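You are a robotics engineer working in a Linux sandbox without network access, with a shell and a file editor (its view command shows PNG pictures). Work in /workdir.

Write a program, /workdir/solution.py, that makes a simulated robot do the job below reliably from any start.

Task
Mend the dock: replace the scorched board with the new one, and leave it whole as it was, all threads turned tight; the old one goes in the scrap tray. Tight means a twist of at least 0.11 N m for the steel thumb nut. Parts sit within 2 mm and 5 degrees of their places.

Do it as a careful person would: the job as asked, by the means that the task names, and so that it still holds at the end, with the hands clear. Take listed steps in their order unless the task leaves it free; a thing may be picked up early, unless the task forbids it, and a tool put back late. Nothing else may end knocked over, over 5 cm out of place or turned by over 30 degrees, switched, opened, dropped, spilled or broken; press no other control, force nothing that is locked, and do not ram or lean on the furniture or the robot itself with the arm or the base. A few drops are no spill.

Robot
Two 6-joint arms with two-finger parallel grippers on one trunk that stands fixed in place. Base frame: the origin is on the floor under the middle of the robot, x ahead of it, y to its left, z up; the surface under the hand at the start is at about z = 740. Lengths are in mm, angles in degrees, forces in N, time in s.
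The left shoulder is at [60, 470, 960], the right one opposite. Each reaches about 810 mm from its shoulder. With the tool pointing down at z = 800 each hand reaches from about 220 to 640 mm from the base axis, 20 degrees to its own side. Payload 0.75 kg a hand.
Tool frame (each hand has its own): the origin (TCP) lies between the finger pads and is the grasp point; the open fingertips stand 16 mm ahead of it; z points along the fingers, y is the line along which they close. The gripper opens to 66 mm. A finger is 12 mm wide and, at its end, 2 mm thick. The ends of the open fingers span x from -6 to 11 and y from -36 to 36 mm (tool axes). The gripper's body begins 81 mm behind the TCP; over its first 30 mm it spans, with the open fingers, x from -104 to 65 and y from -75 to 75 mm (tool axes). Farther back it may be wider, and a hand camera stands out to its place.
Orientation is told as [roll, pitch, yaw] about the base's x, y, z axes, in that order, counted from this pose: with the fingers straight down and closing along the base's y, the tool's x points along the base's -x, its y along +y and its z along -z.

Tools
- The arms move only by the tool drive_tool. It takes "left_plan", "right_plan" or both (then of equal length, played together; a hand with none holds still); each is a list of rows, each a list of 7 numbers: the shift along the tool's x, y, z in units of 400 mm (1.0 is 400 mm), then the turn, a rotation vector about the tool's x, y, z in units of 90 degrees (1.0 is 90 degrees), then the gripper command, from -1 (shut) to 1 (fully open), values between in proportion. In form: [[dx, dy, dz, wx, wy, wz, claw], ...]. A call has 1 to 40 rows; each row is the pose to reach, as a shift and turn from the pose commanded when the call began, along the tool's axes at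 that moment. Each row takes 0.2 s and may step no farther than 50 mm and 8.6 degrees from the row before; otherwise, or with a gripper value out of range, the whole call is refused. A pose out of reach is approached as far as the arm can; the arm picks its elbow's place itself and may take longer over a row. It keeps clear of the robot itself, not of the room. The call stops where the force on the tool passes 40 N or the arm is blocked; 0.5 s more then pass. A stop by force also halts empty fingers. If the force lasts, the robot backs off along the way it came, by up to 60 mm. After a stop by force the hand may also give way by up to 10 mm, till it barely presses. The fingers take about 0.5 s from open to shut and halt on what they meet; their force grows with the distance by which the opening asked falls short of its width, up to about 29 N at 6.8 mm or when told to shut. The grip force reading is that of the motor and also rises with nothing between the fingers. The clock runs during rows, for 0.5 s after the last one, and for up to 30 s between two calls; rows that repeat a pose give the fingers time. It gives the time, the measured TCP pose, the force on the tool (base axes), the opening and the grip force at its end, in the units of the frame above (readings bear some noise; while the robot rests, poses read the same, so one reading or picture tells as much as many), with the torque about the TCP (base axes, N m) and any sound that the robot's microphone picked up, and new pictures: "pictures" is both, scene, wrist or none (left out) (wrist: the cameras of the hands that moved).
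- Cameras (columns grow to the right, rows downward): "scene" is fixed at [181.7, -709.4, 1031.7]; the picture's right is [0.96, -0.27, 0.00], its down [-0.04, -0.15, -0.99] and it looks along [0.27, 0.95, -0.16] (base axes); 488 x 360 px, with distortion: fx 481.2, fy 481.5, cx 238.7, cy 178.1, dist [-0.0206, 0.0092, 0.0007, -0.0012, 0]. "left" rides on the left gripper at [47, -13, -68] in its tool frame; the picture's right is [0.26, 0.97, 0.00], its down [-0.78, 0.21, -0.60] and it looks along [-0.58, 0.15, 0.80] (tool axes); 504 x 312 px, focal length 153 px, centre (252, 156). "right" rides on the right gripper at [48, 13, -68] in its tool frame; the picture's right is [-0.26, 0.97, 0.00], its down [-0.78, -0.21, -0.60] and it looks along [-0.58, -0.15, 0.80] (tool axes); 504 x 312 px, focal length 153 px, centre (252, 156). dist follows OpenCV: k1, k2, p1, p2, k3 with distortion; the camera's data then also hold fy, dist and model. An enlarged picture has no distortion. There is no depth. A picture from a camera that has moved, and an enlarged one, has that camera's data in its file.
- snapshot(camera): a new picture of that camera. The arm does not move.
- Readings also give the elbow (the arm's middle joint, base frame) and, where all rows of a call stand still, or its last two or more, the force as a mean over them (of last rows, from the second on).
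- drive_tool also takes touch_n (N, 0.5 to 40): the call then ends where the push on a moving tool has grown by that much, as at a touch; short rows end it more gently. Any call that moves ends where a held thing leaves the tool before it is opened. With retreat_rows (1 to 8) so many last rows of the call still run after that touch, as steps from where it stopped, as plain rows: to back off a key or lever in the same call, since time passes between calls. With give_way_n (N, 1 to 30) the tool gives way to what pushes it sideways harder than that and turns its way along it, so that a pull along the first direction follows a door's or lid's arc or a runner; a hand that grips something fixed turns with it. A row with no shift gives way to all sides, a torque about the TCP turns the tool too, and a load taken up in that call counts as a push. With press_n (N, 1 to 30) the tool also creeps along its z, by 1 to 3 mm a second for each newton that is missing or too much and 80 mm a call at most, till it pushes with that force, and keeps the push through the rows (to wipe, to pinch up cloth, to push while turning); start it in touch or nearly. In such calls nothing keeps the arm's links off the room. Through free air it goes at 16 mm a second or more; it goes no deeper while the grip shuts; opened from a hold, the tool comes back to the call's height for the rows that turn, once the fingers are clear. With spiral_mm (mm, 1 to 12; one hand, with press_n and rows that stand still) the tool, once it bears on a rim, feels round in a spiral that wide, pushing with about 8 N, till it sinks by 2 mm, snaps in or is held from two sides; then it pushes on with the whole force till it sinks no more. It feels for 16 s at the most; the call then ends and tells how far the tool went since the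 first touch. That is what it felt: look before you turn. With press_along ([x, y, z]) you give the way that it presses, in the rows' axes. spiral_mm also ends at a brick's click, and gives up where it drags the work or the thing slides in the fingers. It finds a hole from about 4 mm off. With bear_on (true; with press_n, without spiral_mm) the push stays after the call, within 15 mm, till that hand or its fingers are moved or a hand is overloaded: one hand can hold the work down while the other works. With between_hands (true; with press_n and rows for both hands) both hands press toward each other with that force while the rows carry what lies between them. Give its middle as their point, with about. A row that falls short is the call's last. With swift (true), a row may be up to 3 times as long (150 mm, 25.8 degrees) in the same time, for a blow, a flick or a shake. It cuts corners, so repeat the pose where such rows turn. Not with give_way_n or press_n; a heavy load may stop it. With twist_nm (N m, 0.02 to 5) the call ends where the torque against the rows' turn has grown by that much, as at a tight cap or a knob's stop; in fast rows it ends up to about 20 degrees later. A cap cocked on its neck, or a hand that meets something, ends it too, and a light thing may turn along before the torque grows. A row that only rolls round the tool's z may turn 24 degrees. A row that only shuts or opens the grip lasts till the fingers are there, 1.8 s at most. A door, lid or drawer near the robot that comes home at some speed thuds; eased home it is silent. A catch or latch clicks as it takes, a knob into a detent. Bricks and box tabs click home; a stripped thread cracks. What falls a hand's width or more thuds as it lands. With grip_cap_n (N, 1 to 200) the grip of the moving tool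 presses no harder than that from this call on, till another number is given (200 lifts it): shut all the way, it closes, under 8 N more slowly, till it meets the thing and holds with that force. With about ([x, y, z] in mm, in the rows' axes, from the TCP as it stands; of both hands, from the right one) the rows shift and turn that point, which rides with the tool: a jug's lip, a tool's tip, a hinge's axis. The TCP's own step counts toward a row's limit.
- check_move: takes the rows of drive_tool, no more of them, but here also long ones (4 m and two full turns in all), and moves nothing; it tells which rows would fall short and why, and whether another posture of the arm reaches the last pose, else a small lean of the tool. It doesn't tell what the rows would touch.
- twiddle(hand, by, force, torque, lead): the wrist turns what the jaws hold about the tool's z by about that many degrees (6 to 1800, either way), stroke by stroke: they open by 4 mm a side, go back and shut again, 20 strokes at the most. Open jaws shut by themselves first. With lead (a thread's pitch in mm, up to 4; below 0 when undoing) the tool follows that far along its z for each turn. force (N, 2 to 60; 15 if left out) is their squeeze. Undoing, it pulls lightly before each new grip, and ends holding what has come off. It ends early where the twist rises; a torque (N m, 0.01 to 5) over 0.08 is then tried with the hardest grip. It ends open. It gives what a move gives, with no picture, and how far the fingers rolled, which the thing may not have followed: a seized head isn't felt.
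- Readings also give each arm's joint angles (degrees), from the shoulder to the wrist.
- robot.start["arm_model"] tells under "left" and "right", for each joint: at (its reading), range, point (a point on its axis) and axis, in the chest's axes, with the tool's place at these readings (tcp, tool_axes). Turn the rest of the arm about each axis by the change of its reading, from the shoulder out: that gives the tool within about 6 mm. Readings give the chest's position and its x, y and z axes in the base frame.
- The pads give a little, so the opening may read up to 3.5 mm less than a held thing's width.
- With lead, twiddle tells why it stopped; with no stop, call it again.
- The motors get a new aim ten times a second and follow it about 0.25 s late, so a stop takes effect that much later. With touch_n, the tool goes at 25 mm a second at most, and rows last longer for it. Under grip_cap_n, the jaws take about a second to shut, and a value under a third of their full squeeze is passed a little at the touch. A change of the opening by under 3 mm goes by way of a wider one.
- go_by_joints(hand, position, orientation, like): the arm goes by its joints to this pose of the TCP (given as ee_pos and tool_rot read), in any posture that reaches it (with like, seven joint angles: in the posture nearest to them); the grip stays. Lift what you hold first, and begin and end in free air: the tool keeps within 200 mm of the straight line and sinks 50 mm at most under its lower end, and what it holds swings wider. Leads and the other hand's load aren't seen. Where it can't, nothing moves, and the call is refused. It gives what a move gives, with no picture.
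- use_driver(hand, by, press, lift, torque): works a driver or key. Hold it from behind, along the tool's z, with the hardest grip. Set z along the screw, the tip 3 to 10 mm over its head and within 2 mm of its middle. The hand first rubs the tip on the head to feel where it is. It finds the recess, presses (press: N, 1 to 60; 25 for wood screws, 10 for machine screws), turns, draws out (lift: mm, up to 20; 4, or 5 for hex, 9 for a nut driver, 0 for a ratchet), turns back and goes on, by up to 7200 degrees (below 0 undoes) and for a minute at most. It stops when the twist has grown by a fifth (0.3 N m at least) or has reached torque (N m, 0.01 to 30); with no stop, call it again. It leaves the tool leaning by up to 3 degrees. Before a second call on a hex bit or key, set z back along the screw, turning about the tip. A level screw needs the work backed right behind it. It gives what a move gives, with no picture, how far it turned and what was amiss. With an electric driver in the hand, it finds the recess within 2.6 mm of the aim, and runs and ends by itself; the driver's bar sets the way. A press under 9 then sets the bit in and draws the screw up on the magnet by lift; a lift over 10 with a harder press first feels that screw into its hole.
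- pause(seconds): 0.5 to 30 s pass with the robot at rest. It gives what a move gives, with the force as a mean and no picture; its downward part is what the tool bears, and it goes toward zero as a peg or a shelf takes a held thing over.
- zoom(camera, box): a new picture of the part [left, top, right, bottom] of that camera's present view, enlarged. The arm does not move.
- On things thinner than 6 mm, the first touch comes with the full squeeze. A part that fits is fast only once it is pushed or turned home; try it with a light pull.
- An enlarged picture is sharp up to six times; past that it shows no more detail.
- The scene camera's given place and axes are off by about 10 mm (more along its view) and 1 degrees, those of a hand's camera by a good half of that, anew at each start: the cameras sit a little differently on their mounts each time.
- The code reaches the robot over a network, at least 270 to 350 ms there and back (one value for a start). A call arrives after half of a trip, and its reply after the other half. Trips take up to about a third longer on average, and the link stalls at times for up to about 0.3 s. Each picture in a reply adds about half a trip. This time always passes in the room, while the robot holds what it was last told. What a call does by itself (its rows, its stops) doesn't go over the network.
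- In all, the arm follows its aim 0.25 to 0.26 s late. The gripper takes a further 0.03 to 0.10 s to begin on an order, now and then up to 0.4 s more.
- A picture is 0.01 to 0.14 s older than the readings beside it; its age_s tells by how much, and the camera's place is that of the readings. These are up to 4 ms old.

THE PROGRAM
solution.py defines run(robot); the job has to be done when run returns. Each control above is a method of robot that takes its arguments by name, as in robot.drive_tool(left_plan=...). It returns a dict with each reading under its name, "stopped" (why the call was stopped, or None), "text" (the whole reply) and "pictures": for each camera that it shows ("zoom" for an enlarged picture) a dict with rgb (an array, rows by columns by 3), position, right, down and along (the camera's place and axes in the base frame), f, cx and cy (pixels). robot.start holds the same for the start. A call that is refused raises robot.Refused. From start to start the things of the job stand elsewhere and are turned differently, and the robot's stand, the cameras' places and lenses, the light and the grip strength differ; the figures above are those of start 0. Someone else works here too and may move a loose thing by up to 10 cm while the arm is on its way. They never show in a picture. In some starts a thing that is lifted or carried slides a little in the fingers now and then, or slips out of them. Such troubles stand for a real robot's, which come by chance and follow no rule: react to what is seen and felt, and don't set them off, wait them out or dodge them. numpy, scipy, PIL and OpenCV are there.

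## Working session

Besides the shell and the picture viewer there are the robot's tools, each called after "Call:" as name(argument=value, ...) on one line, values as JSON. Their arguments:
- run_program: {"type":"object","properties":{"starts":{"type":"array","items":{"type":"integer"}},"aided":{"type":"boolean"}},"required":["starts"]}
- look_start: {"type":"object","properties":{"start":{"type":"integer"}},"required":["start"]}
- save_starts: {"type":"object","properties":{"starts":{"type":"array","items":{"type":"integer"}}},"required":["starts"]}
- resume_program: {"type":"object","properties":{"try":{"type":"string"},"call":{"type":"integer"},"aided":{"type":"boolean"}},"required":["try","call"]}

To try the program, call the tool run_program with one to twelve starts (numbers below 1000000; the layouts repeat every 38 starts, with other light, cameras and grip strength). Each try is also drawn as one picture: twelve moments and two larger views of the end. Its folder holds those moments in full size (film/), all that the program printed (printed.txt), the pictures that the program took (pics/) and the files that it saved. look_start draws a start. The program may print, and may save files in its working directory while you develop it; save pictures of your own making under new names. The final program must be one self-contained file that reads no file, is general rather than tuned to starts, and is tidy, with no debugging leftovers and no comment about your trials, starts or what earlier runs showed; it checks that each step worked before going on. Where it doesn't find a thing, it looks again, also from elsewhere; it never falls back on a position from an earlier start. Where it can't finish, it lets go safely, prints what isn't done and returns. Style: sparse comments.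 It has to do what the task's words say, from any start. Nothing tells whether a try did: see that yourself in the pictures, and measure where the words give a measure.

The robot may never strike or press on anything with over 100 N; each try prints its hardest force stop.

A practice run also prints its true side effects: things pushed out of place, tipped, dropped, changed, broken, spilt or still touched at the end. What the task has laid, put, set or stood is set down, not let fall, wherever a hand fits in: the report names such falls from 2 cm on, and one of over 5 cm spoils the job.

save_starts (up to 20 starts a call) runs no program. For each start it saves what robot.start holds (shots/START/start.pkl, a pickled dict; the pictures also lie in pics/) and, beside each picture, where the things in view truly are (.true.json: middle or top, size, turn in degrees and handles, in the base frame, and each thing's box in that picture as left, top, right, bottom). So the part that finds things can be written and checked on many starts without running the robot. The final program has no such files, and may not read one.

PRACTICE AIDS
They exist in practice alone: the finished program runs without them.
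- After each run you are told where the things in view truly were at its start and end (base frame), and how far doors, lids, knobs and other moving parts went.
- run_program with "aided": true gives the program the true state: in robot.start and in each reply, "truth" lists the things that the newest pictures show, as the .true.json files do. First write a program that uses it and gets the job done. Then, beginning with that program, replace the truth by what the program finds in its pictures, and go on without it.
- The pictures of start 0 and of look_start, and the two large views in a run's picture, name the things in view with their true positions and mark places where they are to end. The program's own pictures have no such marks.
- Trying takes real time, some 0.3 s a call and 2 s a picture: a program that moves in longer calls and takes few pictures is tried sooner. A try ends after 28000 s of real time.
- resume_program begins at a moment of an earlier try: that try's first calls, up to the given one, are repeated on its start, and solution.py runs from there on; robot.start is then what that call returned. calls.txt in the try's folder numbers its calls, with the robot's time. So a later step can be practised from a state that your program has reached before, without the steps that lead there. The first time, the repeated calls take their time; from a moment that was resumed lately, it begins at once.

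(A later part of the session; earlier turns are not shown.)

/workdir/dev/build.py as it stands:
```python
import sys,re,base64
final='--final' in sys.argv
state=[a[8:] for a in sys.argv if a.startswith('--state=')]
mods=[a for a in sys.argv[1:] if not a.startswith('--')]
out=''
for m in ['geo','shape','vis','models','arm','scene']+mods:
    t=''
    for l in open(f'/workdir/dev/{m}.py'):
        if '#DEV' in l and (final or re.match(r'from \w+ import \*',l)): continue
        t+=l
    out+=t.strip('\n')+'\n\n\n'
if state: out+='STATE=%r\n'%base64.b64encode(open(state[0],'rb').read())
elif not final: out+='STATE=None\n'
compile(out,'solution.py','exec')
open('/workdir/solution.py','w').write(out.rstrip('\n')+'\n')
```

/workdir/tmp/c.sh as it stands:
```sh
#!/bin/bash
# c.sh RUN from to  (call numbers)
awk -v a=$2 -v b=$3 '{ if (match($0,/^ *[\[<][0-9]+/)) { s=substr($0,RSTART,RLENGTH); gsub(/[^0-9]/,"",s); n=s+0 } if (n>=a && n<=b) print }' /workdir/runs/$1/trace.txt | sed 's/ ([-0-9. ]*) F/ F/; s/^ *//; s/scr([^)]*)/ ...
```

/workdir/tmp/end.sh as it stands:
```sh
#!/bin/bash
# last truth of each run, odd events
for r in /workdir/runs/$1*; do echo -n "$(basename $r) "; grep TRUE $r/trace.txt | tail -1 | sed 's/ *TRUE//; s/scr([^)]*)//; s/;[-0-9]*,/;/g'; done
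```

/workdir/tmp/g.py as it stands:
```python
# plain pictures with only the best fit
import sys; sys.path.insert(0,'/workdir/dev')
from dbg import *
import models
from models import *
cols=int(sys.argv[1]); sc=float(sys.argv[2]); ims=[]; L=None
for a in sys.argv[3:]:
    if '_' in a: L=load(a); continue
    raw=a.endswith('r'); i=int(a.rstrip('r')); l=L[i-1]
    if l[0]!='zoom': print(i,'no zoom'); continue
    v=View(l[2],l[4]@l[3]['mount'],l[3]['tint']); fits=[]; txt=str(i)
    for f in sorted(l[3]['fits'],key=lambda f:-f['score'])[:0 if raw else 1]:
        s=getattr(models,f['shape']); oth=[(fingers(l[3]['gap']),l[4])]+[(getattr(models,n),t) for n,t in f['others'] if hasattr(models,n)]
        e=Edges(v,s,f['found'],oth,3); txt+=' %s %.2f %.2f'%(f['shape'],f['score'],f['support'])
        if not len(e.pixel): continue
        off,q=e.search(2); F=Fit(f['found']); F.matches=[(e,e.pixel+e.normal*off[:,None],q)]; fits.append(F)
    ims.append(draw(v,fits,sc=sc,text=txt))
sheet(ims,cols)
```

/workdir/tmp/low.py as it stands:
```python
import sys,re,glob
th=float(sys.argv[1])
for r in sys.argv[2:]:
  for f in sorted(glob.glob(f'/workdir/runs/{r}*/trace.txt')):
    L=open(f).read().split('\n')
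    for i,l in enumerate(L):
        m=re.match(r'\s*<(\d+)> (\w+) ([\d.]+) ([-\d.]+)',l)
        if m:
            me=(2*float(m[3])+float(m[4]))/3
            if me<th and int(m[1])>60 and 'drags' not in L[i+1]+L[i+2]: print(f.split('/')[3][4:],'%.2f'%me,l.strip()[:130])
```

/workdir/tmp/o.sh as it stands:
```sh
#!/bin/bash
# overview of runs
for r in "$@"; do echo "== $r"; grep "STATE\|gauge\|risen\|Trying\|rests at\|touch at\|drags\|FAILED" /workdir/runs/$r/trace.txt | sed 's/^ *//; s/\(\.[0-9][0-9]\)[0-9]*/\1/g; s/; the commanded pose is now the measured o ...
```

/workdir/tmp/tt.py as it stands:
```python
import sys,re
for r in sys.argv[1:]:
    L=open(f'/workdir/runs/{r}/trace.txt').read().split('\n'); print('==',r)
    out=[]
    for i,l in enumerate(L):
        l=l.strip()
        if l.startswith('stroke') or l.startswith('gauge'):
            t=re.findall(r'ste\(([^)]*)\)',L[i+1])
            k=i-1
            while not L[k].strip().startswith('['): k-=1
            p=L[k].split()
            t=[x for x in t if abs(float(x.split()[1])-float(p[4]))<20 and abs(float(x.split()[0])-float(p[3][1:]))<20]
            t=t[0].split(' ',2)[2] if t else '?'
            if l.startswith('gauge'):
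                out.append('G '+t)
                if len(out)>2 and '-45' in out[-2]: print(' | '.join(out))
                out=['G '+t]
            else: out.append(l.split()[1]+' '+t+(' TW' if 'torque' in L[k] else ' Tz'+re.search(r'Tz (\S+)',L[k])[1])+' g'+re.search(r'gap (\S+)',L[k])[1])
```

Call:
run_program(starts=[305,307,309,311,312,314,315,316,317,318,321,323], aided=true)

```text
start 305: the program ran to its end; ended at 1307 s after 858 calls; force stops 0; side effects: none; picture: runs/064_start305/film.png
truly, at the start (base frame, mm): new board middle [372.0, 216.0, 748.0], turned 71.0 degrees; dock cover middle [480.0, 95.0, 768.0], turned -90.0 degrees; steel thumb nut middle [480.0, 150.0, 784.0], turned -90.0 degrees; steel thumb nut middle [480.0, 45.0, 784.0], turned -90.0 degrees; scrap tray top [596.0, 243.0, 744.0], turned -88.0 degrees; dock base middle [480.0, 95.0, 766.0], turned -90.0 degrees; scrap tray middle [596.0, 243.0, 750.0], turned -88.0 degrees
truly, at the end (base frame, mm): new board middle [480.0, 95.0, 765.0], turned -91.0 degrees; dock cover middle [479.0, 94.0, 768.0], turned -90.0 degrees; steel thumb nut middle [480.0, 150.0, 784.0], turned -67.0 degrees; steel thumb nut middle [479.0, 45.0, 784.0], turned -75.0 degrees; scorched board middle [594.0, 245.0, 752.0], turned -88.0 degrees; scrap tray top [596.0, 243.0, 744.0], turned -88.0 degrees; middle frame middle [590.0, -430.0, 751.0], turned -92.0 degrees; scrap tray middle [596.0, 243.0, 750.0], turned -88.0 degrees; dock base middle [480.0, 95.0, 766.0], turned -91.0 degrees
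A thumb nut is down and has borne 0.21 N m.
A thumb nut is down and has borne 0.21 N m.

start 307: the program ran to its end; ended at 1290 s after 821 calls; force stops 0; side effects: none; picture: runs/064_start307/film.png
truly, at the start (base frame, mm): new board middle [263.0, 157.0, 748.0], turned 141.0 degrees; dock cover middle [380.0, 145.0, 768.0], turned -90.0 degrees; steel thumb nut middle [380.0, 200.0, 784.0], turned -90.0 degrees; steel thumb nut middle [380.0, 95.0, 784.0], turned -90.0 degrees; scrap tray top [495.0, 259.0, 744.0], turned -103.0 degrees; dock base middle [380.0, 145.0, 766.0], turned -90.0 degrees; scrap tray middle [495.0, 259.0, 750.0], turned -103.0 degrees; dock leaflet middle [689.0, 88.0, 873.0], turned -98.0 degrees
truly, at the end (base frame, mm): new board middle [380.0, 145.0, 765.0], turned -91.0 degrees; dock cover middle [380.0, 145.0, 768.0], turned -90.0 degrees; steel thumb nut middle [381.0, 200.0, 784.0], turned -67.0 degrees; steel thumb nut middle [380.0, 95.0, 784.0], turned -48.0 degrees; scorched board middle [493.0, 260.0, 752.0], turned -103.0 degrees; scrap tray top [495.0, 259.0, 744.0], turned -103.0 degrees; middle frame middle [490.0, -380.0, 751.0], turned -92.0 degrees; scrap tray middle [495.0, 259.0, 750.0], turned -103.0 degrees; dock base middle [380.0, 145.0, 766.0], turned -90.0 degrees; back shell middle [495.0, -600.0, 763.0], turned -90.0 degrees; screen unit middle [620.0, -390.0, 746.0], turned -88.0 degrees
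A thumb nut is down and has borne 0.21 N m.
A thumb nut is down and has borne 0.13 N m.

start 309: the program ran to its end; ended at 1300 s after 873 calls; force stops 0; side effects: none; picture: runs/064_start309/film.png
truly, at the start (base frame, mm): new board middle [378.0, -83.0, 748.0], turned 175.0 degrees; dock cover middle [480.0, 95.0, 768.0], turned -90.0 degrees; steel thumb nut middle [480.0, 150.0, 784.0], turned -90.0 degrees; steel thumb nut middle [480.0, 45.0, 784.0], turned -90.0 degrees; scrap tray top [364.0, 91.0, 744.0], turned 27.0 degrees; scrap tray middle [364.0, 91.0, 750.0], turned 27.0 degrees; dock base middle [480.0, 95.0, 766.0], turned -90.0 degrees; dock leaflet middle [682.0, 42.0, 873.0], turned -105.0 degrees
truly, at the end (base frame, mm): new board middle [480.0, 95.0, 765.0], turned -90.0 degrees; dock cover middle [479.0, 95.0, 768.0], turned -91.0 degrees; steel thumb nut middle [481.0, 150.0, 784.0], turned -67.0 degrees; steel thumb nut middle [479.0, 45.0, 784.0], turned -75.0 degrees; scorched board middle [362.0, 92.0, 752.0], turned 27.0 degrees; scrap tray top [364.0, 91.0, 744.0], turned 27.0 degrees; middle frame middle [590.0, -430.0, 751.0], turned -92.0 degrees; scrap tray middle [364.0, 91.0, 750.0], turned 27.0 degrees; dock base middle [480.0, 95.0, 766.0], turned -91.0 degrees
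A thumb nut is down and has borne 0.21 N m.
A thumb nut is down and has borne 0.21 N m.

start 311: the program ran to its end; ended at 1252 s after 818 calls; force stops 0; side effects: none; picture: runs/064_start311/film.png
truly, at the start (base frame, mm): new board middle [270.0, 201.0, 748.0], turned 179.0 degrees; dock cover middle [380.0, 145.0, 768.0], turned -90.0 degrees; steel thumb nut middle [380.0, 200.0, 784.0], turned -90.0 degrees; steel thumb nut middle [380.0, 95.0, 784.0], turned -90.0 degrees; scrap tray top [504.0, 95.0, 744.0], turned -94.0 degrees; dock base middle [380.0, 145.0, 766.0], turned -90.0 degrees; scrap tray middle [504.0, 95.0, 750.0], turned -94.0 degrees; dock leaflet middle [725.0, 117.0, 873.0], turned -104.0 degrees
truly, at the end (base frame, mm): dock cover middle [379.0, 145.0, 768.0], turned -91.0 degrees; steel thumb nut middle [380.0, 200.0, 784.0], turned -71.0 degrees; steel thumb nut middle [380.0, 95.0, 784.0], turned -83.0 degrees; scorched board middle [503.0, 95.0, 752.0], turned -95.0 degrees; scrap tray top [504.0, 95.0, 744.0], turned -94.0 degrees; middle frame middle [490.0, -380.0, 751.0], turned -92.0 degrees; dock base middle [380.0, 145.0, 766.0], turned -91.0 degrees; back shell middle [495.0, -600.0, 763.0], turned -90.0 degrees; screen unit middle [620.0, -390.0, 746.0], turned -88.0 degrees; scrap tray middle [504.0, 95.0, 750.0], turned -94.0 degrees
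A thumb nut is down and has borne 0.21 N m.
A thumb nut is down and has borne 0.21 N m.

start 312: the program ran to its end; ended at 1204 s after 803 calls; force stops 0; side effects: none; picture: runs/064_start312/film.png
truly, at the start (base frame, mm): new board middle [326.0, -202.0, 748.0], turned 126.0 degrees; dock cover middle [480.0, -55.0, 768.0], turned -90.0 degrees; steel thumb nut middle [480.0, 0.0, 784.0], turned -90.0 degrees; steel thumb nut middle [480.0, -105.0, 784.0], turned -90.0 degrees; scrap tray top [348.0, 66.0, 744.0], turned -174.0 degrees; scrap tray middle [348.0, 66.0, 750.0], turned -174.0 degrees; dock base middle [480.0, -55.0, 766.0], turned -90.0 degrees; dock leaflet middle [698.0, -159.0, 873.0], turned -108.0 degrees
truly, at the end (base frame, mm): new board middle [480.0, -55.0, 765.0], turned -90.0 degrees; dock cover middle [479.0, -55.0, 768.0], turned -90.0 degrees; steel thumb nut middle [479.0, 0.0, 784.0], turned -70.0 degrees; steel thumb nut middle [479.0, -105.0, 784.0], turned -118.0 degrees; scorched board middle [347.0, 65.0, 752.0], turned -174.0 degrees; scrap tray top [348.0, 66.0, 744.0], turned -174.0 degrees; scrap tray middle [348.0, 66.0, 750.0], turned -174.0 degrees; middle frame middle [590.0, -580.0, 751.0], turned -92.0 degrees
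A thumb nut is down and has borne 0.21 N m.
A thumb nut is down and has borne 0.21 N m.

start 314: the program ran to its end; ended at 1228 s after 817 calls; force stops 0; side effects: none; picture: runs/064_start314/film.png
truly, at the start (base frame, mm): new board middle [310.0, -87.0, 748.0], turned -117.0 degrees; dock cover middle [380.0, 95.0, 768.0], turned -90.0 degrees; steel thumb nut middle [380.0, 150.0, 784.0], turned -90.0 degrees; steel thumb nut middle [380.0, 45.0, 784.0], turned -90.0 degrees; scrap tray top [513.0, 102.0, 744.0], turned -84.0 degrees; dock base middle [380.0, 95.0, 766.0], turned -90.0 degrees; scrap tray middle [513.0, 102.0, 750.0], turned -84.0 degrees; dock leaflet middle [740.0, 38.0, 873.0], turned -102.0 degrees
truly, at the end (base frame, mm): new board middle [380.0, 96.0, 765.0], turned -90.0 degrees; dock cover middle [380.0, 96.0, 768.0], turned -91.0 degrees; steel thumb nut middle [380.0, 151.0, 784.0], turned -75.0 degrees; steel thumb nut middle [380.0, 46.0, 784.0], turned -79.0 degrees; scorched board middle [514.0, 103.0, 752.0], turned -84.0 degrees; scrap tray top [513.0, 102.0, 744.0], turned -84.0 degrees; middle frame middle [490.0, -430.0, 751.0], turned -92.0 degrees; dock base middle [380.0, 96.0, 766.0], turned -90.0 degrees; back shell middle [495.0, -650.0, 763.0], turned -90.0 degrees; screen unit middle [620.0, -440.0, 746.0], turned -88.0 degrees; scrap tray middle [513.0, 102.0, 750.0], turned -84.0 degrees
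A thumb nut is down and has borne 0.21 N m.
A thumb nut is down and has borne 0.21 N m.

start 315: the program ran to its end; ended at 1355 s after 891 calls; force stops 0; side effects: none; picture: runs/064_start315/film.png
truly, at the start (base frame, mm): new board middle [278.0, -44.0, 748.0], turned 141.0 degrees; dock cover middle [430.0, -55.0, 768.0], turned -90.0 degrees; steel thumb nut middle [430.0, 0.0, 784.0], turned -90.0 degrees; steel thumb nut middle [430.0, -105.0, 784.0], turned -90.0 degrees; scrap tray top [528.0, 39.0, 744.0], turned -79.0 degrees; dock base middle [430.0, -55.0, 766.0], turned -90.0 degrees; scrap tray middle [528.0, 39.0, 750.0], turned -79.0 degrees; dock leaflet middle [744.0, -88.0, 873.0], turned -90.0 degrees
truly, at the end (base frame, mm): new board middle [430.0, -55.0, 765.0], turned -90.0 degrees; dock cover middle [430.0, -56.0, 768.0], turned -91.0 degrees; steel thumb nut middle [431.0, 0.0, 784.0], turned -87.0 degrees; steel thumb nut middle [430.0, -105.0, 784.0], turned -102.0 degrees; scorched board middle [530.0, 40.0, 752.0], turned -79.0 degrees; scrap tray top [528.0, 39.0, 744.0], turned -79.0 degrees; middle frame middle [540.0, -580.0, 751.0], turned -92.0 degrees; dock base middle [430.0, -55.0, 766.0], turned -91.0 degrees
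Trying again: the cover does not sit in the fingers.
Trying again: the right arm fell short (stopped in row 1 (right hand): the held thing left the tool; the commanded pose is now the measured one).
A thumb nut is down and has borne 0.13 N m.
A thumb nut is down and has borne 0.13 N m.

start 316: the program ran to its end; ended at 1368 s after 906 calls; force stops 0; side effects: none; picture: runs/064_start316/film.png
truly, at the start (base frame, mm): new board middle [262.0, 31.0, 748.0], turned 17.0 degrees; dock cover middle [430.0, 95.0, 768.0], turned -90.0 degrees; steel thumb nut middle [430.0, 150.0, 784.0], turned -90.0 degrees; steel thumb nut middle [430.0, 45.0, 784.0], turned -90.0 degrees; scrap tray top [548.0, 214.0, 744.0], turned -82.0 degrees; dock base middle [430.0, 95.0, 766.0], turned -90.0 degrees; scrap tray middle [548.0, 214.0, 750.0], turned -82.0 degrees
truly, at the end (base frame, mm): new board middle [430.0, 95.0, 765.0], turned -91.0 degrees; dock cover middle [430.0, 94.0, 768.0], turned -90.0 degrees; steel thumb nut middle [431.0, 150.0, 784.0], turned -72.0 degrees; steel thumb nut middle [429.0, 45.0, 784.0], turned -46.0 degrees; scorched board middle [549.0, 212.0, 752.0], turned -82.0 degrees; scrap tray top [548.0, 214.0, 744.0], turned -82.0 degrees; middle frame middle [540.0, -430.0, 751.0], turned -92.0 degrees; scrap tray middle [548.0, 214.0, 750.0], turned -82.0 degrees; dock base middle [430.0, 95.0, 766.0], turned -91.0 degrees; back shell middle [545.0, -650.0, 763.0], turned -90.0 degrees
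A thumb nut is down and has borne 0.21 N m.
Trying again: the thumb nut was not where it had been.
A thumb nut is down and has borne 0.13 N m.

start 317: the program ran to its end; ended at 1242 s after 799 calls; force stops 0; side effects: none; picture: runs/064_start317/film.png
truly, at the start (base frame, mm): new board middle [307.0, 154.0, 748.0], turned 118.0 degrees; dock cover middle [430.0, 145.0, 768.0], turned -90.0 degrees; steel thumb nut middle [430.0, 200.0, 784.0], turned -90.0 degrees; steel thumb nut middle [430.0, 95.0, 784.0], turned -90.0 degrees; scrap tray top [541.0, 278.0, 744.0], turned -68.0 degrees; dock base middle [430.0, 145.0, 766.0], turned -90.0 degrees; scrap tray middle [541.0, 278.0, 750.0], turned -68.0 degrees
truly, at the end (base frame, mm): new board middle [430.0, 145.0, 765.0], turned -90.0 degrees; dock cover middle [430.0, 145.0, 768.0], turned -91.0 degrees; steel thumb nut middle [430.0, 200.0, 784.0], turned -80.0 degrees; steel thumb nut middle [429.0, 95.0, 784.0], turned -73.0 degrees; scorched board middle [541.0, 278.0, 752.0], turned -68.0 degrees; scrap tray top [541.0, 278.0, 744.0], turned -68.0 degrees; middle frame middle [540.0, -380.0, 751.0], turned -92.0 degrees; scrap tray middle [541.0, 278.0, 750.0], turned -68.0 degrees; dock base middle [430.0, 145.0, 766.0], turned -91.0 degrees; back shell middle [545.0, -600.0, 763.0], turned -90.0 degrees
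A thumb nut is down and has borne 0.13 N m.
A thumb nut is down and has borne 0.21 N m.

start 318: the program ran to its end; ended at 1274 s after 826 calls; force stops 0; side effects: none; picture: runs/064_start318/film.png
truly, at the start (base frame, mm): new board middle [277.0, 155.0, 748.0], turned 169.0 degrees; dock cover middle [430.0, 95.0, 768.0], turned -90.0 degrees; steel thumb nut middle [430.0, 150.0, 784.0], turned -90.0 degrees; steel thumb nut middle [430.0, 45.0, 784.0], turned -90.0 degrees; scrap tray top [537.0, 181.0, 744.0], turned -85.0 degrees; dock base middle [430.0, 95.0, 766.0], turned -90.0 degrees; scrap tray middle [537.0, 181.0, 750.0], turned -85.0 degrees
truly, at the end (base frame, mm): new board middle [431.0, 95.0, 765.0], turned -90.0 degrees; dock cover middle [430.0, 95.0, 768.0], turned -90.0 degrees; steel thumb nut middle [431.0, 150.0, 784.0], turned -71.0 degrees; steel thumb nut middle [430.0, 45.0, 784.0], turned -75.0 degrees; scorched board middle [536.0, 181.0, 752.0], turned -85.0 degrees; scrap tray top [537.0, 181.0, 744.0], turned -85.0 degrees; middle frame middle [540.0, -430.0, 751.0], turned -92.0 degrees; dock base middle [431.0, 95.0, 766.0], turned -90.0 degrees; scrap tray middle [537.0, 181.0, 750.0], turned -85.0 degrees; back shell middle [545.0, -650.0, 763.0], turned -90.0 degrees
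A thumb nut is down and has borne 0.21 N m.
A thumb nut is down and has borne 0.21 N m.

start 321: the program ran to its end; ended at 1180 s after 788 calls; force stops 0; side effects: none; picture: runs/064_start321/film.png
truly, at the start (base frame, mm): new board middle [330.0, -146.0, 748.0], turned -2.0 degrees; dock cover middle [430.0, -5.0, 768.0], turned -90.0 degrees; steel thumb nut middle [430.0, 50.0, 784.0], turned -90.0 degrees; steel thumb nut middle [430.0, -55.0, 784.0], turned -90.0 degrees; scrap tray top [307.0, 32.0, 744.0], turned -103.0 degrees; dock base middle [430.0, -5.0, 766.0], turned -90.0 degrees; scrap tray middle [307.0, 32.0, 750.0], turned -103.0 degrees; dock leaflet middle [635.0, -71.0, 873.0], turned -81.0 degrees
truly, at the end (base frame, mm): new board middle [430.0, -5.0, 765.0], turned -91.0 degrees; dock cover middle [429.0, -5.0, 768.0], turned -91.0 degrees; steel thumb nut middle [431.0, 50.0, 784.0], turned -82.0 degrees; steel thumb nut middle [430.0, -55.0, 784.0], turned -71.0 degrees; scorched board middle [307.0, 32.0, 752.0], turned -102.0 degrees; scrap tray top [308.0, 32.0, 744.0], turned -103.0 degrees; middle frame middle [540.0, -530.0, 751.0], turned -92.0 degrees; scrap tray middle [308.0, 32.0, 750.0], turned -103.0 degrees
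A thumb nut is down and has borne 0.13 N m.
A thumb nut is down and has borne 0.13 N m.

start 323: the program ran to its end; ended at 1326 s after 874 calls; force stops 0; side effects: none; picture: runs/064_start323/film.png
truly, at the start (base frame, mm): new board middle [470.0, -49.0, 748.0], turned 99.0 degrees; dock cover middle [530.0, 95.0, 768.0], turned -90.0 degrees; steel thumb nut middle [530.0, 150.0, 784.0], turned -90.0 degrees; steel thumb nut middle [530.0, 45.0, 784.0], turned -90.0 degrees; scrap tray top [403.0, 148.0, 744.0], turned -130.0 degrees; scrap tray middle [403.0, 148.0, 750.0], turned -130.0 degrees; dock base middle [530.0, 95.0, 766.0], turned -90.0 degrees
truly, at the end (base frame, mm): new board middle [530.0, 96.0, 765.0], turned -90.0 degrees; dock cover middle [530.0, 95.0, 768.0], turned -90.0 degrees; steel thumb nut middle [530.0, 151.0, 784.0], turned -62.0 degrees; steel thumb nut middle [530.0, 46.0, 784.0], turned -72.0 degrees; scorched board middle [402.0, 149.0, 752.0], turned -130.0 degrees; scrap tray top [403.0, 148.0, 744.0], turned -130.0 degrees; scrap tray middle [403.0, 148.0, 750.0], turned -130.0 degrees; middle frame middle [640.0, -430.0, 751.0], turned -92.0 degrees
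A thumb nut is down and has borne 0.21 N m.
A thumb nut is down and has borne 0.21 N m.
```

```bash
cd /workdir; tmp/o.sh 064_start315 064_start316; tmp/end.sh 064_start311; python3 tmp/low.py 0.70 064; python3 tmp/tt.py 064_start307 064_start316 064_start312 064_start315 | cut -c1-500
```

```text
== 064_start315
 S51:1 t68.0
 S51:2 t68.0
gauge 0.3 of 0.0|gauge 4.5 of 4.7|risen 168 0|touch at -0.8| S183:3 t278.7
gauge 0.2 of 0.0|gauge 4.4 of 4.7|risen 188 0|touch at 4.3| S327:4 t509.9
Trying again: the cover does not sit in the fingers.| S354:4 t546.0
Trying again: the right arm fell short (stopped in row 1 (right hand): the held thing left the tool).| S355:4 t551.1
touch at -0.1| S391:5 t600.0
drags 0.81 0.79 0.08|drags 0.72 0.57 8.85|touch at -0.3| S437:6 t665.4
rests at [[0.9,0.5,0.4],[0.7,0.5,0.6]]| S479:7 t725.2
rests at [[1.1,0.2,-0.4],[0.9,0.2,-0.6]]| S526:8 t789.9
rests at [[0.7,-3.5,2.3]]|rests at [[0.9,0.6,-1.9]]|gauge 4.6 of 4.8|gauge 0.2 of 0.0|gauge 0.2 of 0.0| S721:9 t1086.5
rests at [[0.4,-0.1,-0.8]]|gauge 4.8 of 4.8|gauge -0.0 of 0.0|gauge -0.4 of 0.0| S889:10 t1350.2

== 064_start316
 S53:1 t71.4
 S53:2 t71.4
gauge -0.6 of 0.0|gauge 3.8 of 4.7|gauge 4.3 of 4.7|risen 196 28|touch at 0.4| S221:3 t339.0
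gauge 0.3 of 0.0|gauge 5.0 of 4.7|risen 155 0|touch at 1.7| S357:4 t561.3
touch at -0.3| S397:5 t618.7
drags 0.88 0.81 1.04|drags 0.78 0.58 9.24|touch at 0.4| S437:6 t673.7
rests at [[4.5,-4.8,7.3],[4.7,-4.8,7.5]]|rests at [[-0.3,0.6,0.5],[-0.2,0.6,0.7]]| S509:7 t765.6
rests at [[6.5,-4.0,12.5],[5.3,-4.0,12.7]]|rests at [[1.3,0.7,0.8],[0.5,0.7,1.1]]| S584:8 t862.9
rests at [[0.1,-0.3,0.7]]|gauge 5.1 of 4.8|gauge 0.2 of 0.0|gauge -0.0 of 0.0| S727:9 t1092.7
Trying again: the thumb nut was not where it had been.| S736:9 t1103.7
rests at [[3.6,-1.8,4.2]]|rests at [[-0.1,0.3,-0.2]]|gauge 4.2 of 4.8|gauge -0.6 of 0.0|gauge -0.9 of 0.0| S904:10 t1362.3

064_start311  new(380 146 765;0) cov(379 145 768;0) ste(380 200 784;0) ste(380 95 784;0) bas(380 145 766;0) 
start305 0.60 <787> FITTED_COVER 0.61 0.58 at (481.3 93.0 752.9) -91.0 tilt 0.1 moved (4.6 -1.2 0.9) (0.1 0.1 -0.2)
start315 0.57 <326> NUT 0.57 0.58 at (321.7 32.3 739.9) -58.2 tilt 0.0 moved (-3.3 -0.2 -0.1) (0.0 0.0 0.0)
start315 0.18 <351> COVER 0.20 0.14 at (427.8 -52.0 807.1) -89.5 tilt 2.0 moved (-1.1 1.4 -1.8) (-2.0 0.3 0.2)
start315 0.20 <352> COVER 0.19 0.21 at (430.0 -61.9 802.8) -89.4 tilt 4.1 moved (-0.2 -9.1 -7.5) (-4.4 0.4 0.3)
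start315 0.15 <353> COVER 0.16 0.13 at (430.2 -51.7 801.7) -89.6 tilt 4.6 moved (0.0 1.0 -9.1) (-5.0 -0.1 0.1)
start315 0.19 <354> COVER 0.19 0.20 at (430.1 -61.9 803.3) -89.4 tilt 3.8 moved (-0.3 -9.1 -7.9) (-4.2 0.3 0.3)
start315 0.40 <360> COVER 0.46 0.27 at (438.2 -47.7 734.0) 90.9 tilt 4.6 moved (5.8 -3.8 -6.0) (-4.4 1.4 0.5)
start315 0.67 <531> NUT 0.70 0.60 at (323.1 31.4 738.9) -58.2 tilt 0.0 moved (0.1 -0.3 -1.1) (0.0 0.0 0.0)
start316 0.00 <732> NUT 0.00 0.00 at (390.4 255.3 740.0) -33.6 tilt 0.0 moved (0.0 0.0 0.0) (0.0 0.0 0.0)
start316 0.00 <733> NUT 0.00 0.00 at (390.4 255.3 740.0) -33.6 tilt 0.0 moved (0.0 0.0 0.0) (0.0 0.0 0.0)
start317 0.37 <471> COVER 0.36 0.39 at (291.0 -1.8 803.9) -90.0 tilt 0.6 moved (-0.7 0.1 -3.9) (0.3 0.1 0.1)
start323 0.65 <509> BASE 0.79 0.37 at (529.5 96.1 752.4) -90.0 tilt 0.1 moved (0.1 0.1 0.4) (-0.0 -0.1 -0.1)
== 064_start307
G 784;-39,0 | -45 784;-59,0 TW g13.0 | -45 784;-67,0 TW g13.0 | G 784;-67,0
G 784;-4,0 | -45 785;-36,0 TW g13.0 | -45 784;-43,0 Tz0.23 g13.0 | -45 784;-45,0 Tz0.23 g13.0 | -45 785;-46,0 TW g13.0 | -45 785;-48,0 Tz0.1 g12.7 | -45 784;-48,0 TW g13.0 | G 784;-48,0
== 064_start316
G 784;-39,0 | -45 784;-58,0 TW g12.8 | -45 784;-72,0 TW g13.0 | G 784;-72,0
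G 784;-3,0 | -45 784;-36,0 TW g12.8 | -45 784;-43,0 Tz0.23 g13.0 | -45 784;-46,0 TW g13.0 | G 784;-46,0
== 064_start312
G 784;-38,0 | -45 784;-64,0 TW g12.9 | -45 784;-70,0 TW g12.9 | G 784;-70,0
G 785;-48,0 | -45 784;-93,0 Tz0.1 g12.9 | -45 784;-114,0 TW g12.9 | -45 784;-118,0 TW g12.9 | G 784;-118,0
== 064_start315
G 784;-48,0 | -45 784;-75,0 TW g12.8 | -45 785;-87,0 Tz0.24 g13.1 | -45 784;-87,0 TW g13.4 | G 784;-87,0
G 784;-44,0 | -45 785;-88,0 Tz0.15 g12.8 | -45 784;-91,0 TW g12.8 | -45 784;-102,0 Tz0.02 g13.4 | -45 784;-102,0 TW g12.8 | G 784;-102,0
```

```bash
cd /workdir; tmp/c.sh 064_start315 336 366 170; echo; tmp/c.sh 064_start316 455 495 170; cd dev;  python3 ../tmp/g.py 3 1 064_start315 351 352 360 064_start305 787 064_start317 471 064_start323 509
```

```text
[336] 528.0 r (428.0 -50.3 782.5) e(-0.7 -0.3 1.2) F(0.2 -0.8 2.1) Tz 0.03 q7 -47.3 gap 65.9
<337> FITTED_COVER 1.00 1.00 at (428.7 -54.2 751.7) -89.6 tilt 0.0 moved (0.0 0.1 -0.3) (0.0 -0.0 0.0)
[338] 529.7 r (428.2 -49.8 782.1) e(-0.5 0.1 1.8) F(0.9 -1.0 2.6) Tz 0.04 q7 -47.3 gap 65.9
[339] 531.2 r (427.6 -50.3 771.6) e(-1.0 -0.4 0.3) F(-1.4 -1.2 2.3) Tz 0.03 q7 -47.4 gap 65.9
[340] 532.4 r (427.8 -50.0 767.6) e(-0.8 -0.1 0.3) F(-1.8 -1.6 1.2) Tz 0.0 q7 -47.5 gap 65.9
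[341] 533.8 r (428.9 -49.9 766.9) e(0.2 0.0 -0.4) F(3.6 2.0 9.4) Tz 0.03 q7 -47.6 gap 55.0
[342] 534.9 r (428.8 -50.0 767.0) e(-0.9 -0.2 -0.3) F(-3.0 -1.5 -0.2) Tz 0.01 q7 -47.6 gap 55.0
[343] 536.1 r (429.7 -49.7 768.6) e(0.9 0.3 -0.6) F(5.9 6.4 -3.3) Tz -0.02 q7 -47.8 gap 55.0
[344] 537.4 r (429.9 -49.4 769.1) e(1.1 0.6 -2.1) F(5.7 5.7 -3.4) Tz 0.02 q7 -47.8 gap 55.0
[345] 538.6 r (428.3 -50.9 770.3) e(-0.5 -1.0 -3.0) F(-0.3 0.6 -3.5) Tz -0.01 q7 -47.8 gap 55.0
[346] 539.9 r (429.3 -50.0 773.3) e(0.5 0.0 -2.0) F(6.3 5.0 -3.4) Tz 0.05 q7 -47.8 gap 55.0
[347] 541.1 r (429.6 -49.4 775.7) e(0.8 0.6 -1.5) F(5.0 5.3 -3.7) Tz 0.0 q7 -47.8 gap 55.0
[348] 542.4 r (428.1 -50.6 776.1) e(-0.7 -0.6 -3.2) F(4.3 3.5 -4.0) Tz -0.01 q7 -47.4 gap 55.0
[349] 543.6 r (429.1 -50.2 780.5) e(0.3 -0.2 -0.7) F(6.1 6.0 -4.5) Tz 0.02 q7 -47.4 gap 55.0
[350] 546.0 r (429.3 -49.1 822.1) e(0.6 0.8 -0.9) F(0.3 1.5 -4.5) Tz -0.01 q7 -46.9 gap 56.3
<351> COVER 0.20 0.14 at (427.8 -52.0 807.1) -89.5 tilt 2.0 moved (-1.1 1.4 -1.8) (-2.0 0.3 0.2)
<352> COVER 0.19 0.21 at (430.0 -61.9 802.8) -89.4 tilt 4.1 moved (-0.2 -9.1 -7.5) (-4.4 0.4 0.3)
<353> COVER 0.16 0.13 at (430.2 -51.7 801.7) -89.6 tilt 4.6 moved (0.0 1.0 -9.1) (-5.0 -0.1 0.1)
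<354> COVER 0.19 0.20 at (430.1 -61.9 803.3) -89.4 tilt 3.8 moved (-0.3 -9.1 -7.9) (-4.2 0.3 0.3)
Trying again: the cover does not sit in the fingers.
TRUE new(278 -44 748;141,0) cov(431 -57 775;-89,6) ste(324 29 745;-60,0) ste(405 -226 745;-55,0) bas(430 -55 766;-90,0) 
STATE 354 4 546.0
TRUE new(278 -44 748;141,0) cov(431 -57 775;-89,6) ste(324 29 745;-60,0) ste(405 -226 745;-55,0) bas(430 -55 766;-90,0) 
[355] 551.1 r (431.2 -47.7 826.1) e(2.4 2.2 3.1) F(4.1 3.8 0.3) Tz 0.01 q7 -46.9 gap 0.0 stopped in row 1: the held thing left the tool
Trying again: the right arm fell short (stopped in row 1: the held thing left the tool; the commanded pose is now the measured one).
TRUE new(278 -44 748;141,0) cov(431 -57 775;-89,6) ste(324 29 745;-60,0) ste(405 -226 745;-55,0) bas(430 -55 766;-90,0) 
STATE 355 4 551.1
TRUE new(278 -44 748;141,0) cov(431 -57 775;-89,6) ste(324 29 745;-60,0) ste(405 -226 745;-55,0) bas(430 -55 766;-90,0) 
[356] 552.4 r (431.1 -47.8 826.0) e(-0.1 -0.1 -0.1) F(2.1 2.9 0.8) Tz 0.02 q7 -46.9 gap 0.0
[357] 554.4 r (431.1 -47.4 825.5) e(-0.1 0.4 -0.6) F(3.2 2.8 0.7) Tz -0.02 q7 -46.9 gap 65.9
[358] 555.5 r (430.8 -47.6 825.5) e(-0.3 -0.2 -0.0) F(-3.8 -3.1 -1.1) Tz -0.04 q7 -46.9 gap 65.9
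<360> COVER 0.46 0.27 at (438.2 -47.7 734.0) 90.9 tilt 4.6 moved (5.8 -3.8 -6.0) (-4.4 1.4 0.5)
<360> COVER 0.96 0.95 at (430.4 -57.1 759.1) -89.5 tilt 6.1 moved (-2.0 -13.2 19.1) (-6.1 -0.3 0.0)
plan cover right cost 2.1 lean 8 [ 310. -208.  740.] -90 True
[361] 558.6 r (410.9 -70.1 840.8) e(0.7 1.1 -2.2) F(6.3 6.2 -2.5) Tz 0.0 q7 -43.7 gap 65.9
<362> COVER 0.96 0.86 at (430.6 -57.4 759.9) -89.7 tilt 6.3 moved (0.2 -0.3 0.9) (-0.2 0.4 -0.2)
[363] 560.9 r (430.2 -50.7 814.2) e(-1.0 0.4 -1.8) F(-5.9 -5.6 0.0) Tz 0.0 q7 -43.4 gap 65.9
[364] 562.8 r (430.4 -51.2 795.0) e(-0.7 -0.1 -0.8) F(0.2 -0.3 1.6) Tz 0.02 q7 -43.4 gap 65.9
<365> COVER 0.98 0.87 at (430.7 -56.7 758.5) -89.6 tilt 5.9 moved (-0.6 0.3 -0.5) (0.2 -0.1 0.1)
[366] 565.0 r (429.2 -52.8 788.8) e(-1.2 -3.7 -2.8) F(-4.2 -4.9 1.1) Tz 0.0 q7 -43.4 gap 65.9

<455> BASE 0.94 0.91 at (427.7 97.0 749.9) -90.6 tilt 0.4 moved (-2.4 -1.1 -2.1) (0.2 0.3 -0.4)
[456] 704.0 l (428.2 95.1 815.9) e(0.2 1.4 -1.9) F(-5.0 4.9 0.2) Tz 0.0 q7 -42.3 gap 18.9
[457] 706.5 l (429.2 94.0 788.1) e(1.2 0.3 -0.4) F(0.4 -1.6 1.6) Tz 0.01 q7 -42.5 gap 18.9
<458> NEW_BOARD 0.98 0.98 at (430.8 95.1 773.5) -91.0 tilt 1.6 moved (0.1 -0.4 -4.5) (-1.5 0.0 0.0)
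<459> BASE 0.86 0.83 at (429.5 97.5 752.1) -90.6 tilt 0.0 moved (1.4 0.9 0.1) (-0.0 -0.0 -0.1)
[460] 709.0 l (429.4 96.3 786.8) e(-0.0 1.7 -1.2) F(-5.8 5.1 1.6) Tz 0.01 q7 -42.1 gap 18.9
[461] 710.3 l (429.2 96.9 783.9) e(-0.2 2.3 -0.1) F(-5.2 5.3 0.8) Tz 0.01 q7 -42.1 gap 18.9
<462> NEW_BOARD 0.98 0.99 at (430.5 98.4 769.7) -90.7 tilt 0.5 moved (0.0 0.0 0.0) (-0.0 -0.0 -0.0)
[463] 712.3 l (429.9 95.7 782.9) e(0.8 0.8 0.9) F(-1.2 2.1 0.5) Tz 0.04 q7 -42.0 gap 18.9
[464] 713.5 l (429.7 95.0 783.3) e(0.6 0.1 1.3) F(1.3 -0.6 0.1) Tz -0.01 q7 -41.4 gap 18.9
[465] 714.6 l (429.9 94.3 783.2) e(0.8 -0.7 1.2) F(3.0 -3.1 -0.7) Tz -0.05 q7 -41.4 gap 18.9
[466] 715.7 l (429.9 94.3 783.2) e(0.8 -0.7 1.2) F(2.5 -3.3 -1.3) Tz -0.03 q7 -41.4 gap 18.9
[467] 716.7 l (429.8 94.3 783.2) e(0.7 -0.7 1.2) F(4.5 -4.2 -1.1) Tz 0.04 q7 -41.5 gap 18.9
[468] 717.8 l (429.7 94.4 783.2) e(0.6 -0.6 1.2) F(4.9 -4.9 -2.2) Tz 0.02 q7 -41.5 gap 18.9
[469] 718.9 l (428.0 96.1 783.0) e(-1.1 1.1 1.0) F(-1.4 1.8 -1.1) Tz 0.03 q7 -41.3 gap 18.9
[470] 720.0 l (428.1 95.6 783.2) e(-1.0 0.7 1.2) F(-0.6 0.3 -1.2) Tz -0.01 q7 -41.6 gap 18.9
[471] 721.0 l (428.2 95.5 783.3) e(-0.9 0.6 1.3) F(-2.6 2.5 -0.8) Tz 0.01 q7 -41.6 gap 18.9
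[472] 722.1 l (428.3 95.1 783.7) e(-0.8 0.2 1.7) F(-1.2 0.8 -1.1) Tz 0.0 q7 -41.6 gap 18.9
[473] 723.2 l (428.4 95.0 783.8) e(-0.7 0.1 1.8) F(-1.0 0.1 0.8) Tz 0.01 q7 -41.6 gap 18.9
[474] 724.3 l (430.1 94.4 784.1) e(1.0 -0.6 2.1) F(1.2 -0.7 0.4) Tz -0.04 q7 -41.4 gap 18.9
[475] 725.4 l (430.1 94.3 784.1) e(1.0 -0.7 2.1) F(1.0 -1.5 -1.2) Tz 0.02 q7 -41.4 gap 18.9
[476] 726.7 l (429.6 93.5 782.1) e(0.5 -1.4 2.1) F(-3.8 3.6 0.8) Tz 0.0 q7 -41.4 gap 18.9
[477] 728.0 l (430.1 93.0 779.7) e(1.0 -2.0 1.8) F(1.0 -0.1 1.3) Tz 0.0 q7 -41.4 gap 18.9
[478] 729.2 l (429.5 93.4 778.2) e(0.4 -1.6 2.3) F(-0.6 -0.1 2.2) Tz -0.02 q7 -41.4 gap 18.9
[479] 730.6 l (429.5 93.2 777.8) e(0.4 -1.7 3.9) F(-1.9 2.3 5.6) Tz 0.0 q7 -41.4 gap 18.9
lands at [[0.1, -1.4, 6.4], [0.2, -1.4, 6.9]] 0
[480] 731.8 l (429.5 93.1 777.6) e(-0.4 -1.0 3.8) F(-6.7 5.9 7.3) Tz 0.03 q7 -41.4 gap 18.9
[481] 733.2 l (430.6 92.4 777.7) e(-0.1 -1.0 3.9) F(-3.2 3.6 6.7) Tz 0.08 q7 -41.2 gap 18.9
[482] 734.4 l (431.3 91.9 777.5) e(-0.1 -0.7 3.7) F(-6.6 6.8 8.0) Tz 0.02 q7 -41.2 gap 18.9
[483] 735.7 l (432.1 90.8 777.6) e(-0.0 -1.0 3.8) F(-4.6 4.4 7.8) Tz 0.04 q7 -41.2 gap 18.9
<484> NEW_BOARD 0.97 0.97 at (434.1 92.7 764.0) -90.4 tilt 1.7 moved (0.2 0.2 0.7) (0.6 -0.9 -0.0)
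rests at [[4.5, -4.8, 7.3], [4.7, -4.8, 7.5]]
[485] 737.4 l (433.9 89.6 781.6) e(0.3 -0.2 4.2) F(-5.3 6.5 -0.1) Tz 0.02 q7 -41.2 gap 18.9
[486] 738.7 l (434.1 89.5 782.0) e(0.2 -0.1 2.6) F(-1.2 1.1 -1.8) Tz -0.03 q7 -41.5 gap 18.9
[487] 739.9 l (434.5 89.5 783.0) e(0.6 -0.1 1.6) F(6.9 -6.3 -2.5) Tz 0.01 q7 -41.4 gap 18.9
[488] 741.8 l (426.3 94.7 781.5) e(-1.0 -2.0 0.3) F(5.9 -6.5 -3.0) Tz -0.03 q7 -42.9 gap 18.9
[489] 742.9 l (425.5 96.1 781.7) e(-1.8 -0.6 0.5) F(-0.1 -0.6 -1.0) Tz 0.05 q7 -42.5 gap 18.9
[490] 744.0 l (425.5 96.2 781.8) e(-1.8 -0.5 0.6) F(0.1 -0.3 -1.8) Tz 0.02 q7 -42.5 gap 18.9
[491] 745.1 l (425.7 96.7 782.0) e(-1.6 0.0 0.8) F(0.2 -0.9 -1.0) Tz 0.01 q7 -42.4 gap 18.9
[492] 746.1 l (425.8 96.7 782.1) e(-1.5 0.0 0.9) F(-0.1 -0.6 -0.7) Tz 0.01 q7 -42.4 gap 18.9
[493] 747.2 l (427.6 97.2 782.0) e(0.3 0.5 0.8) F(2.0 -2.6 -1.1) Tz -0.01 q7 -42.4 gap 18.9
[494] 748.2 l (427.7 97.1 782.0) e(0.4 0.3 0.8) F(3.1 -2.2 0.3) Tz -0.02 q7 -42.4 gap 18.9
[495] 749.3 l (427.7 97.2 782.0) e(0.4 0.4 0.8) F(1.8 -0.3 -0.6) Tz 0.02 q7 -42.5 gap 18.9
```

View /workdir/tmp/a.png

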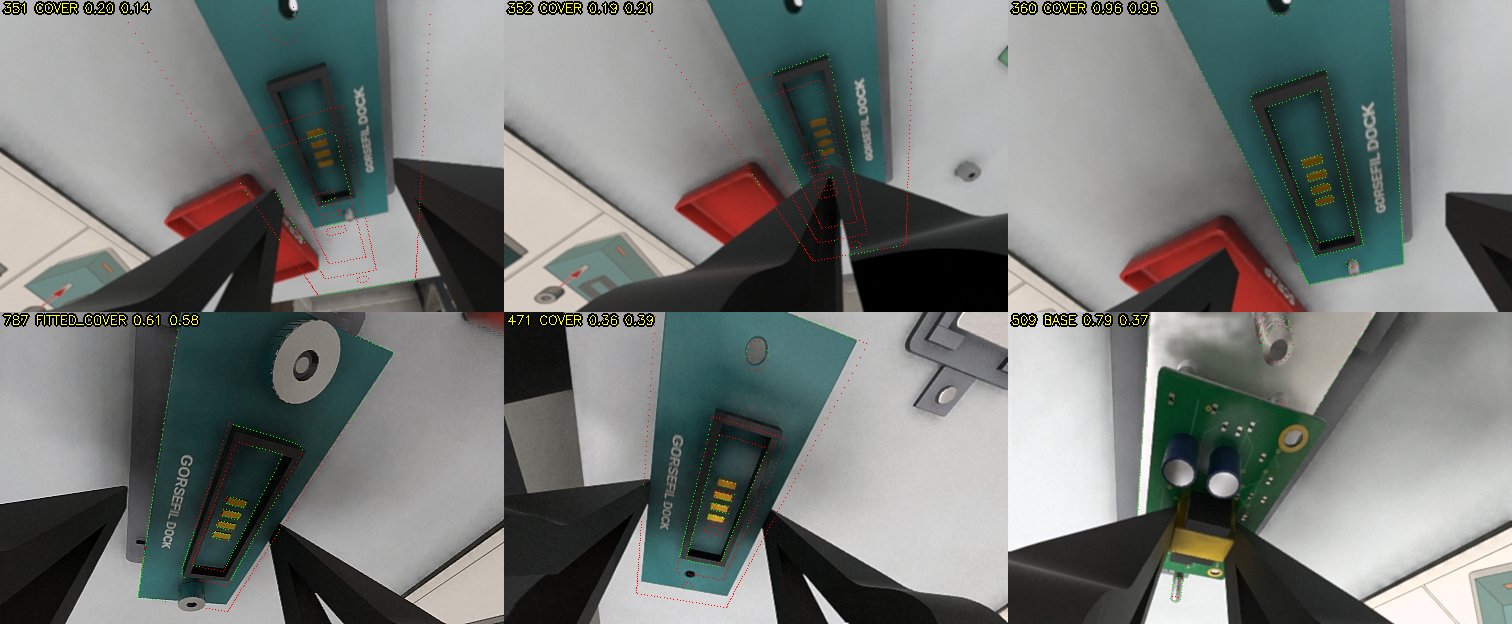

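```bash
cd /workdir/dev; python3 build.py job --final; grep -n "DEV\|TRUTH\|truth\|open(\|pickle\|LOG" ../solution.py; grep -n "print(" ../solution.py; grep -n "#" ../solution.py; cp ../solution.py ../tmp/final_v2.py
```

```text
1572:                print(f"Trying again: {failure}.")
1698:                    print(f"A thumb nut is down and has borne {twist:.2f} N m.")
1737:        print("The dock is mended.")
1739:        print(f"Stopped: {failure}. Not done: {', '.join(name for name, _ in steps)}.")
10:# ---------------------------------------------------------------- poses (4 x 4, mm and degrees)
80:# ---------------------------------------------------------------- shapes made of convex solids
161:# ---------------------------------------------------------------- pictures and fitting shapes to them
430:# ---------------------------------------------------------------- the parts, measured in their own frames
498:# The fingertips' height on a part, the pads' offset, the opening round it and on it, the height over
499:# its seat at which it meets its pins or studs, and its holes for them.
506:# ---------------------------------------------------------------- one arm and its camera
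843:# ---------------------------------------------------------------- where things are
1096:        # The cover seems to move with the hand as far as the hand's heading is misread.
1157:# ---------------------------------------------------------------- moving parts
1417:            # Friction in the joints can feel like an early touch.
1553:                # The cover will hide the base from the hand that carries it.
1576:    # ------------------------------------------------------------ the thumb nuts
1672:            # Tipping has drawn the dock off the far stops of its holder.
```

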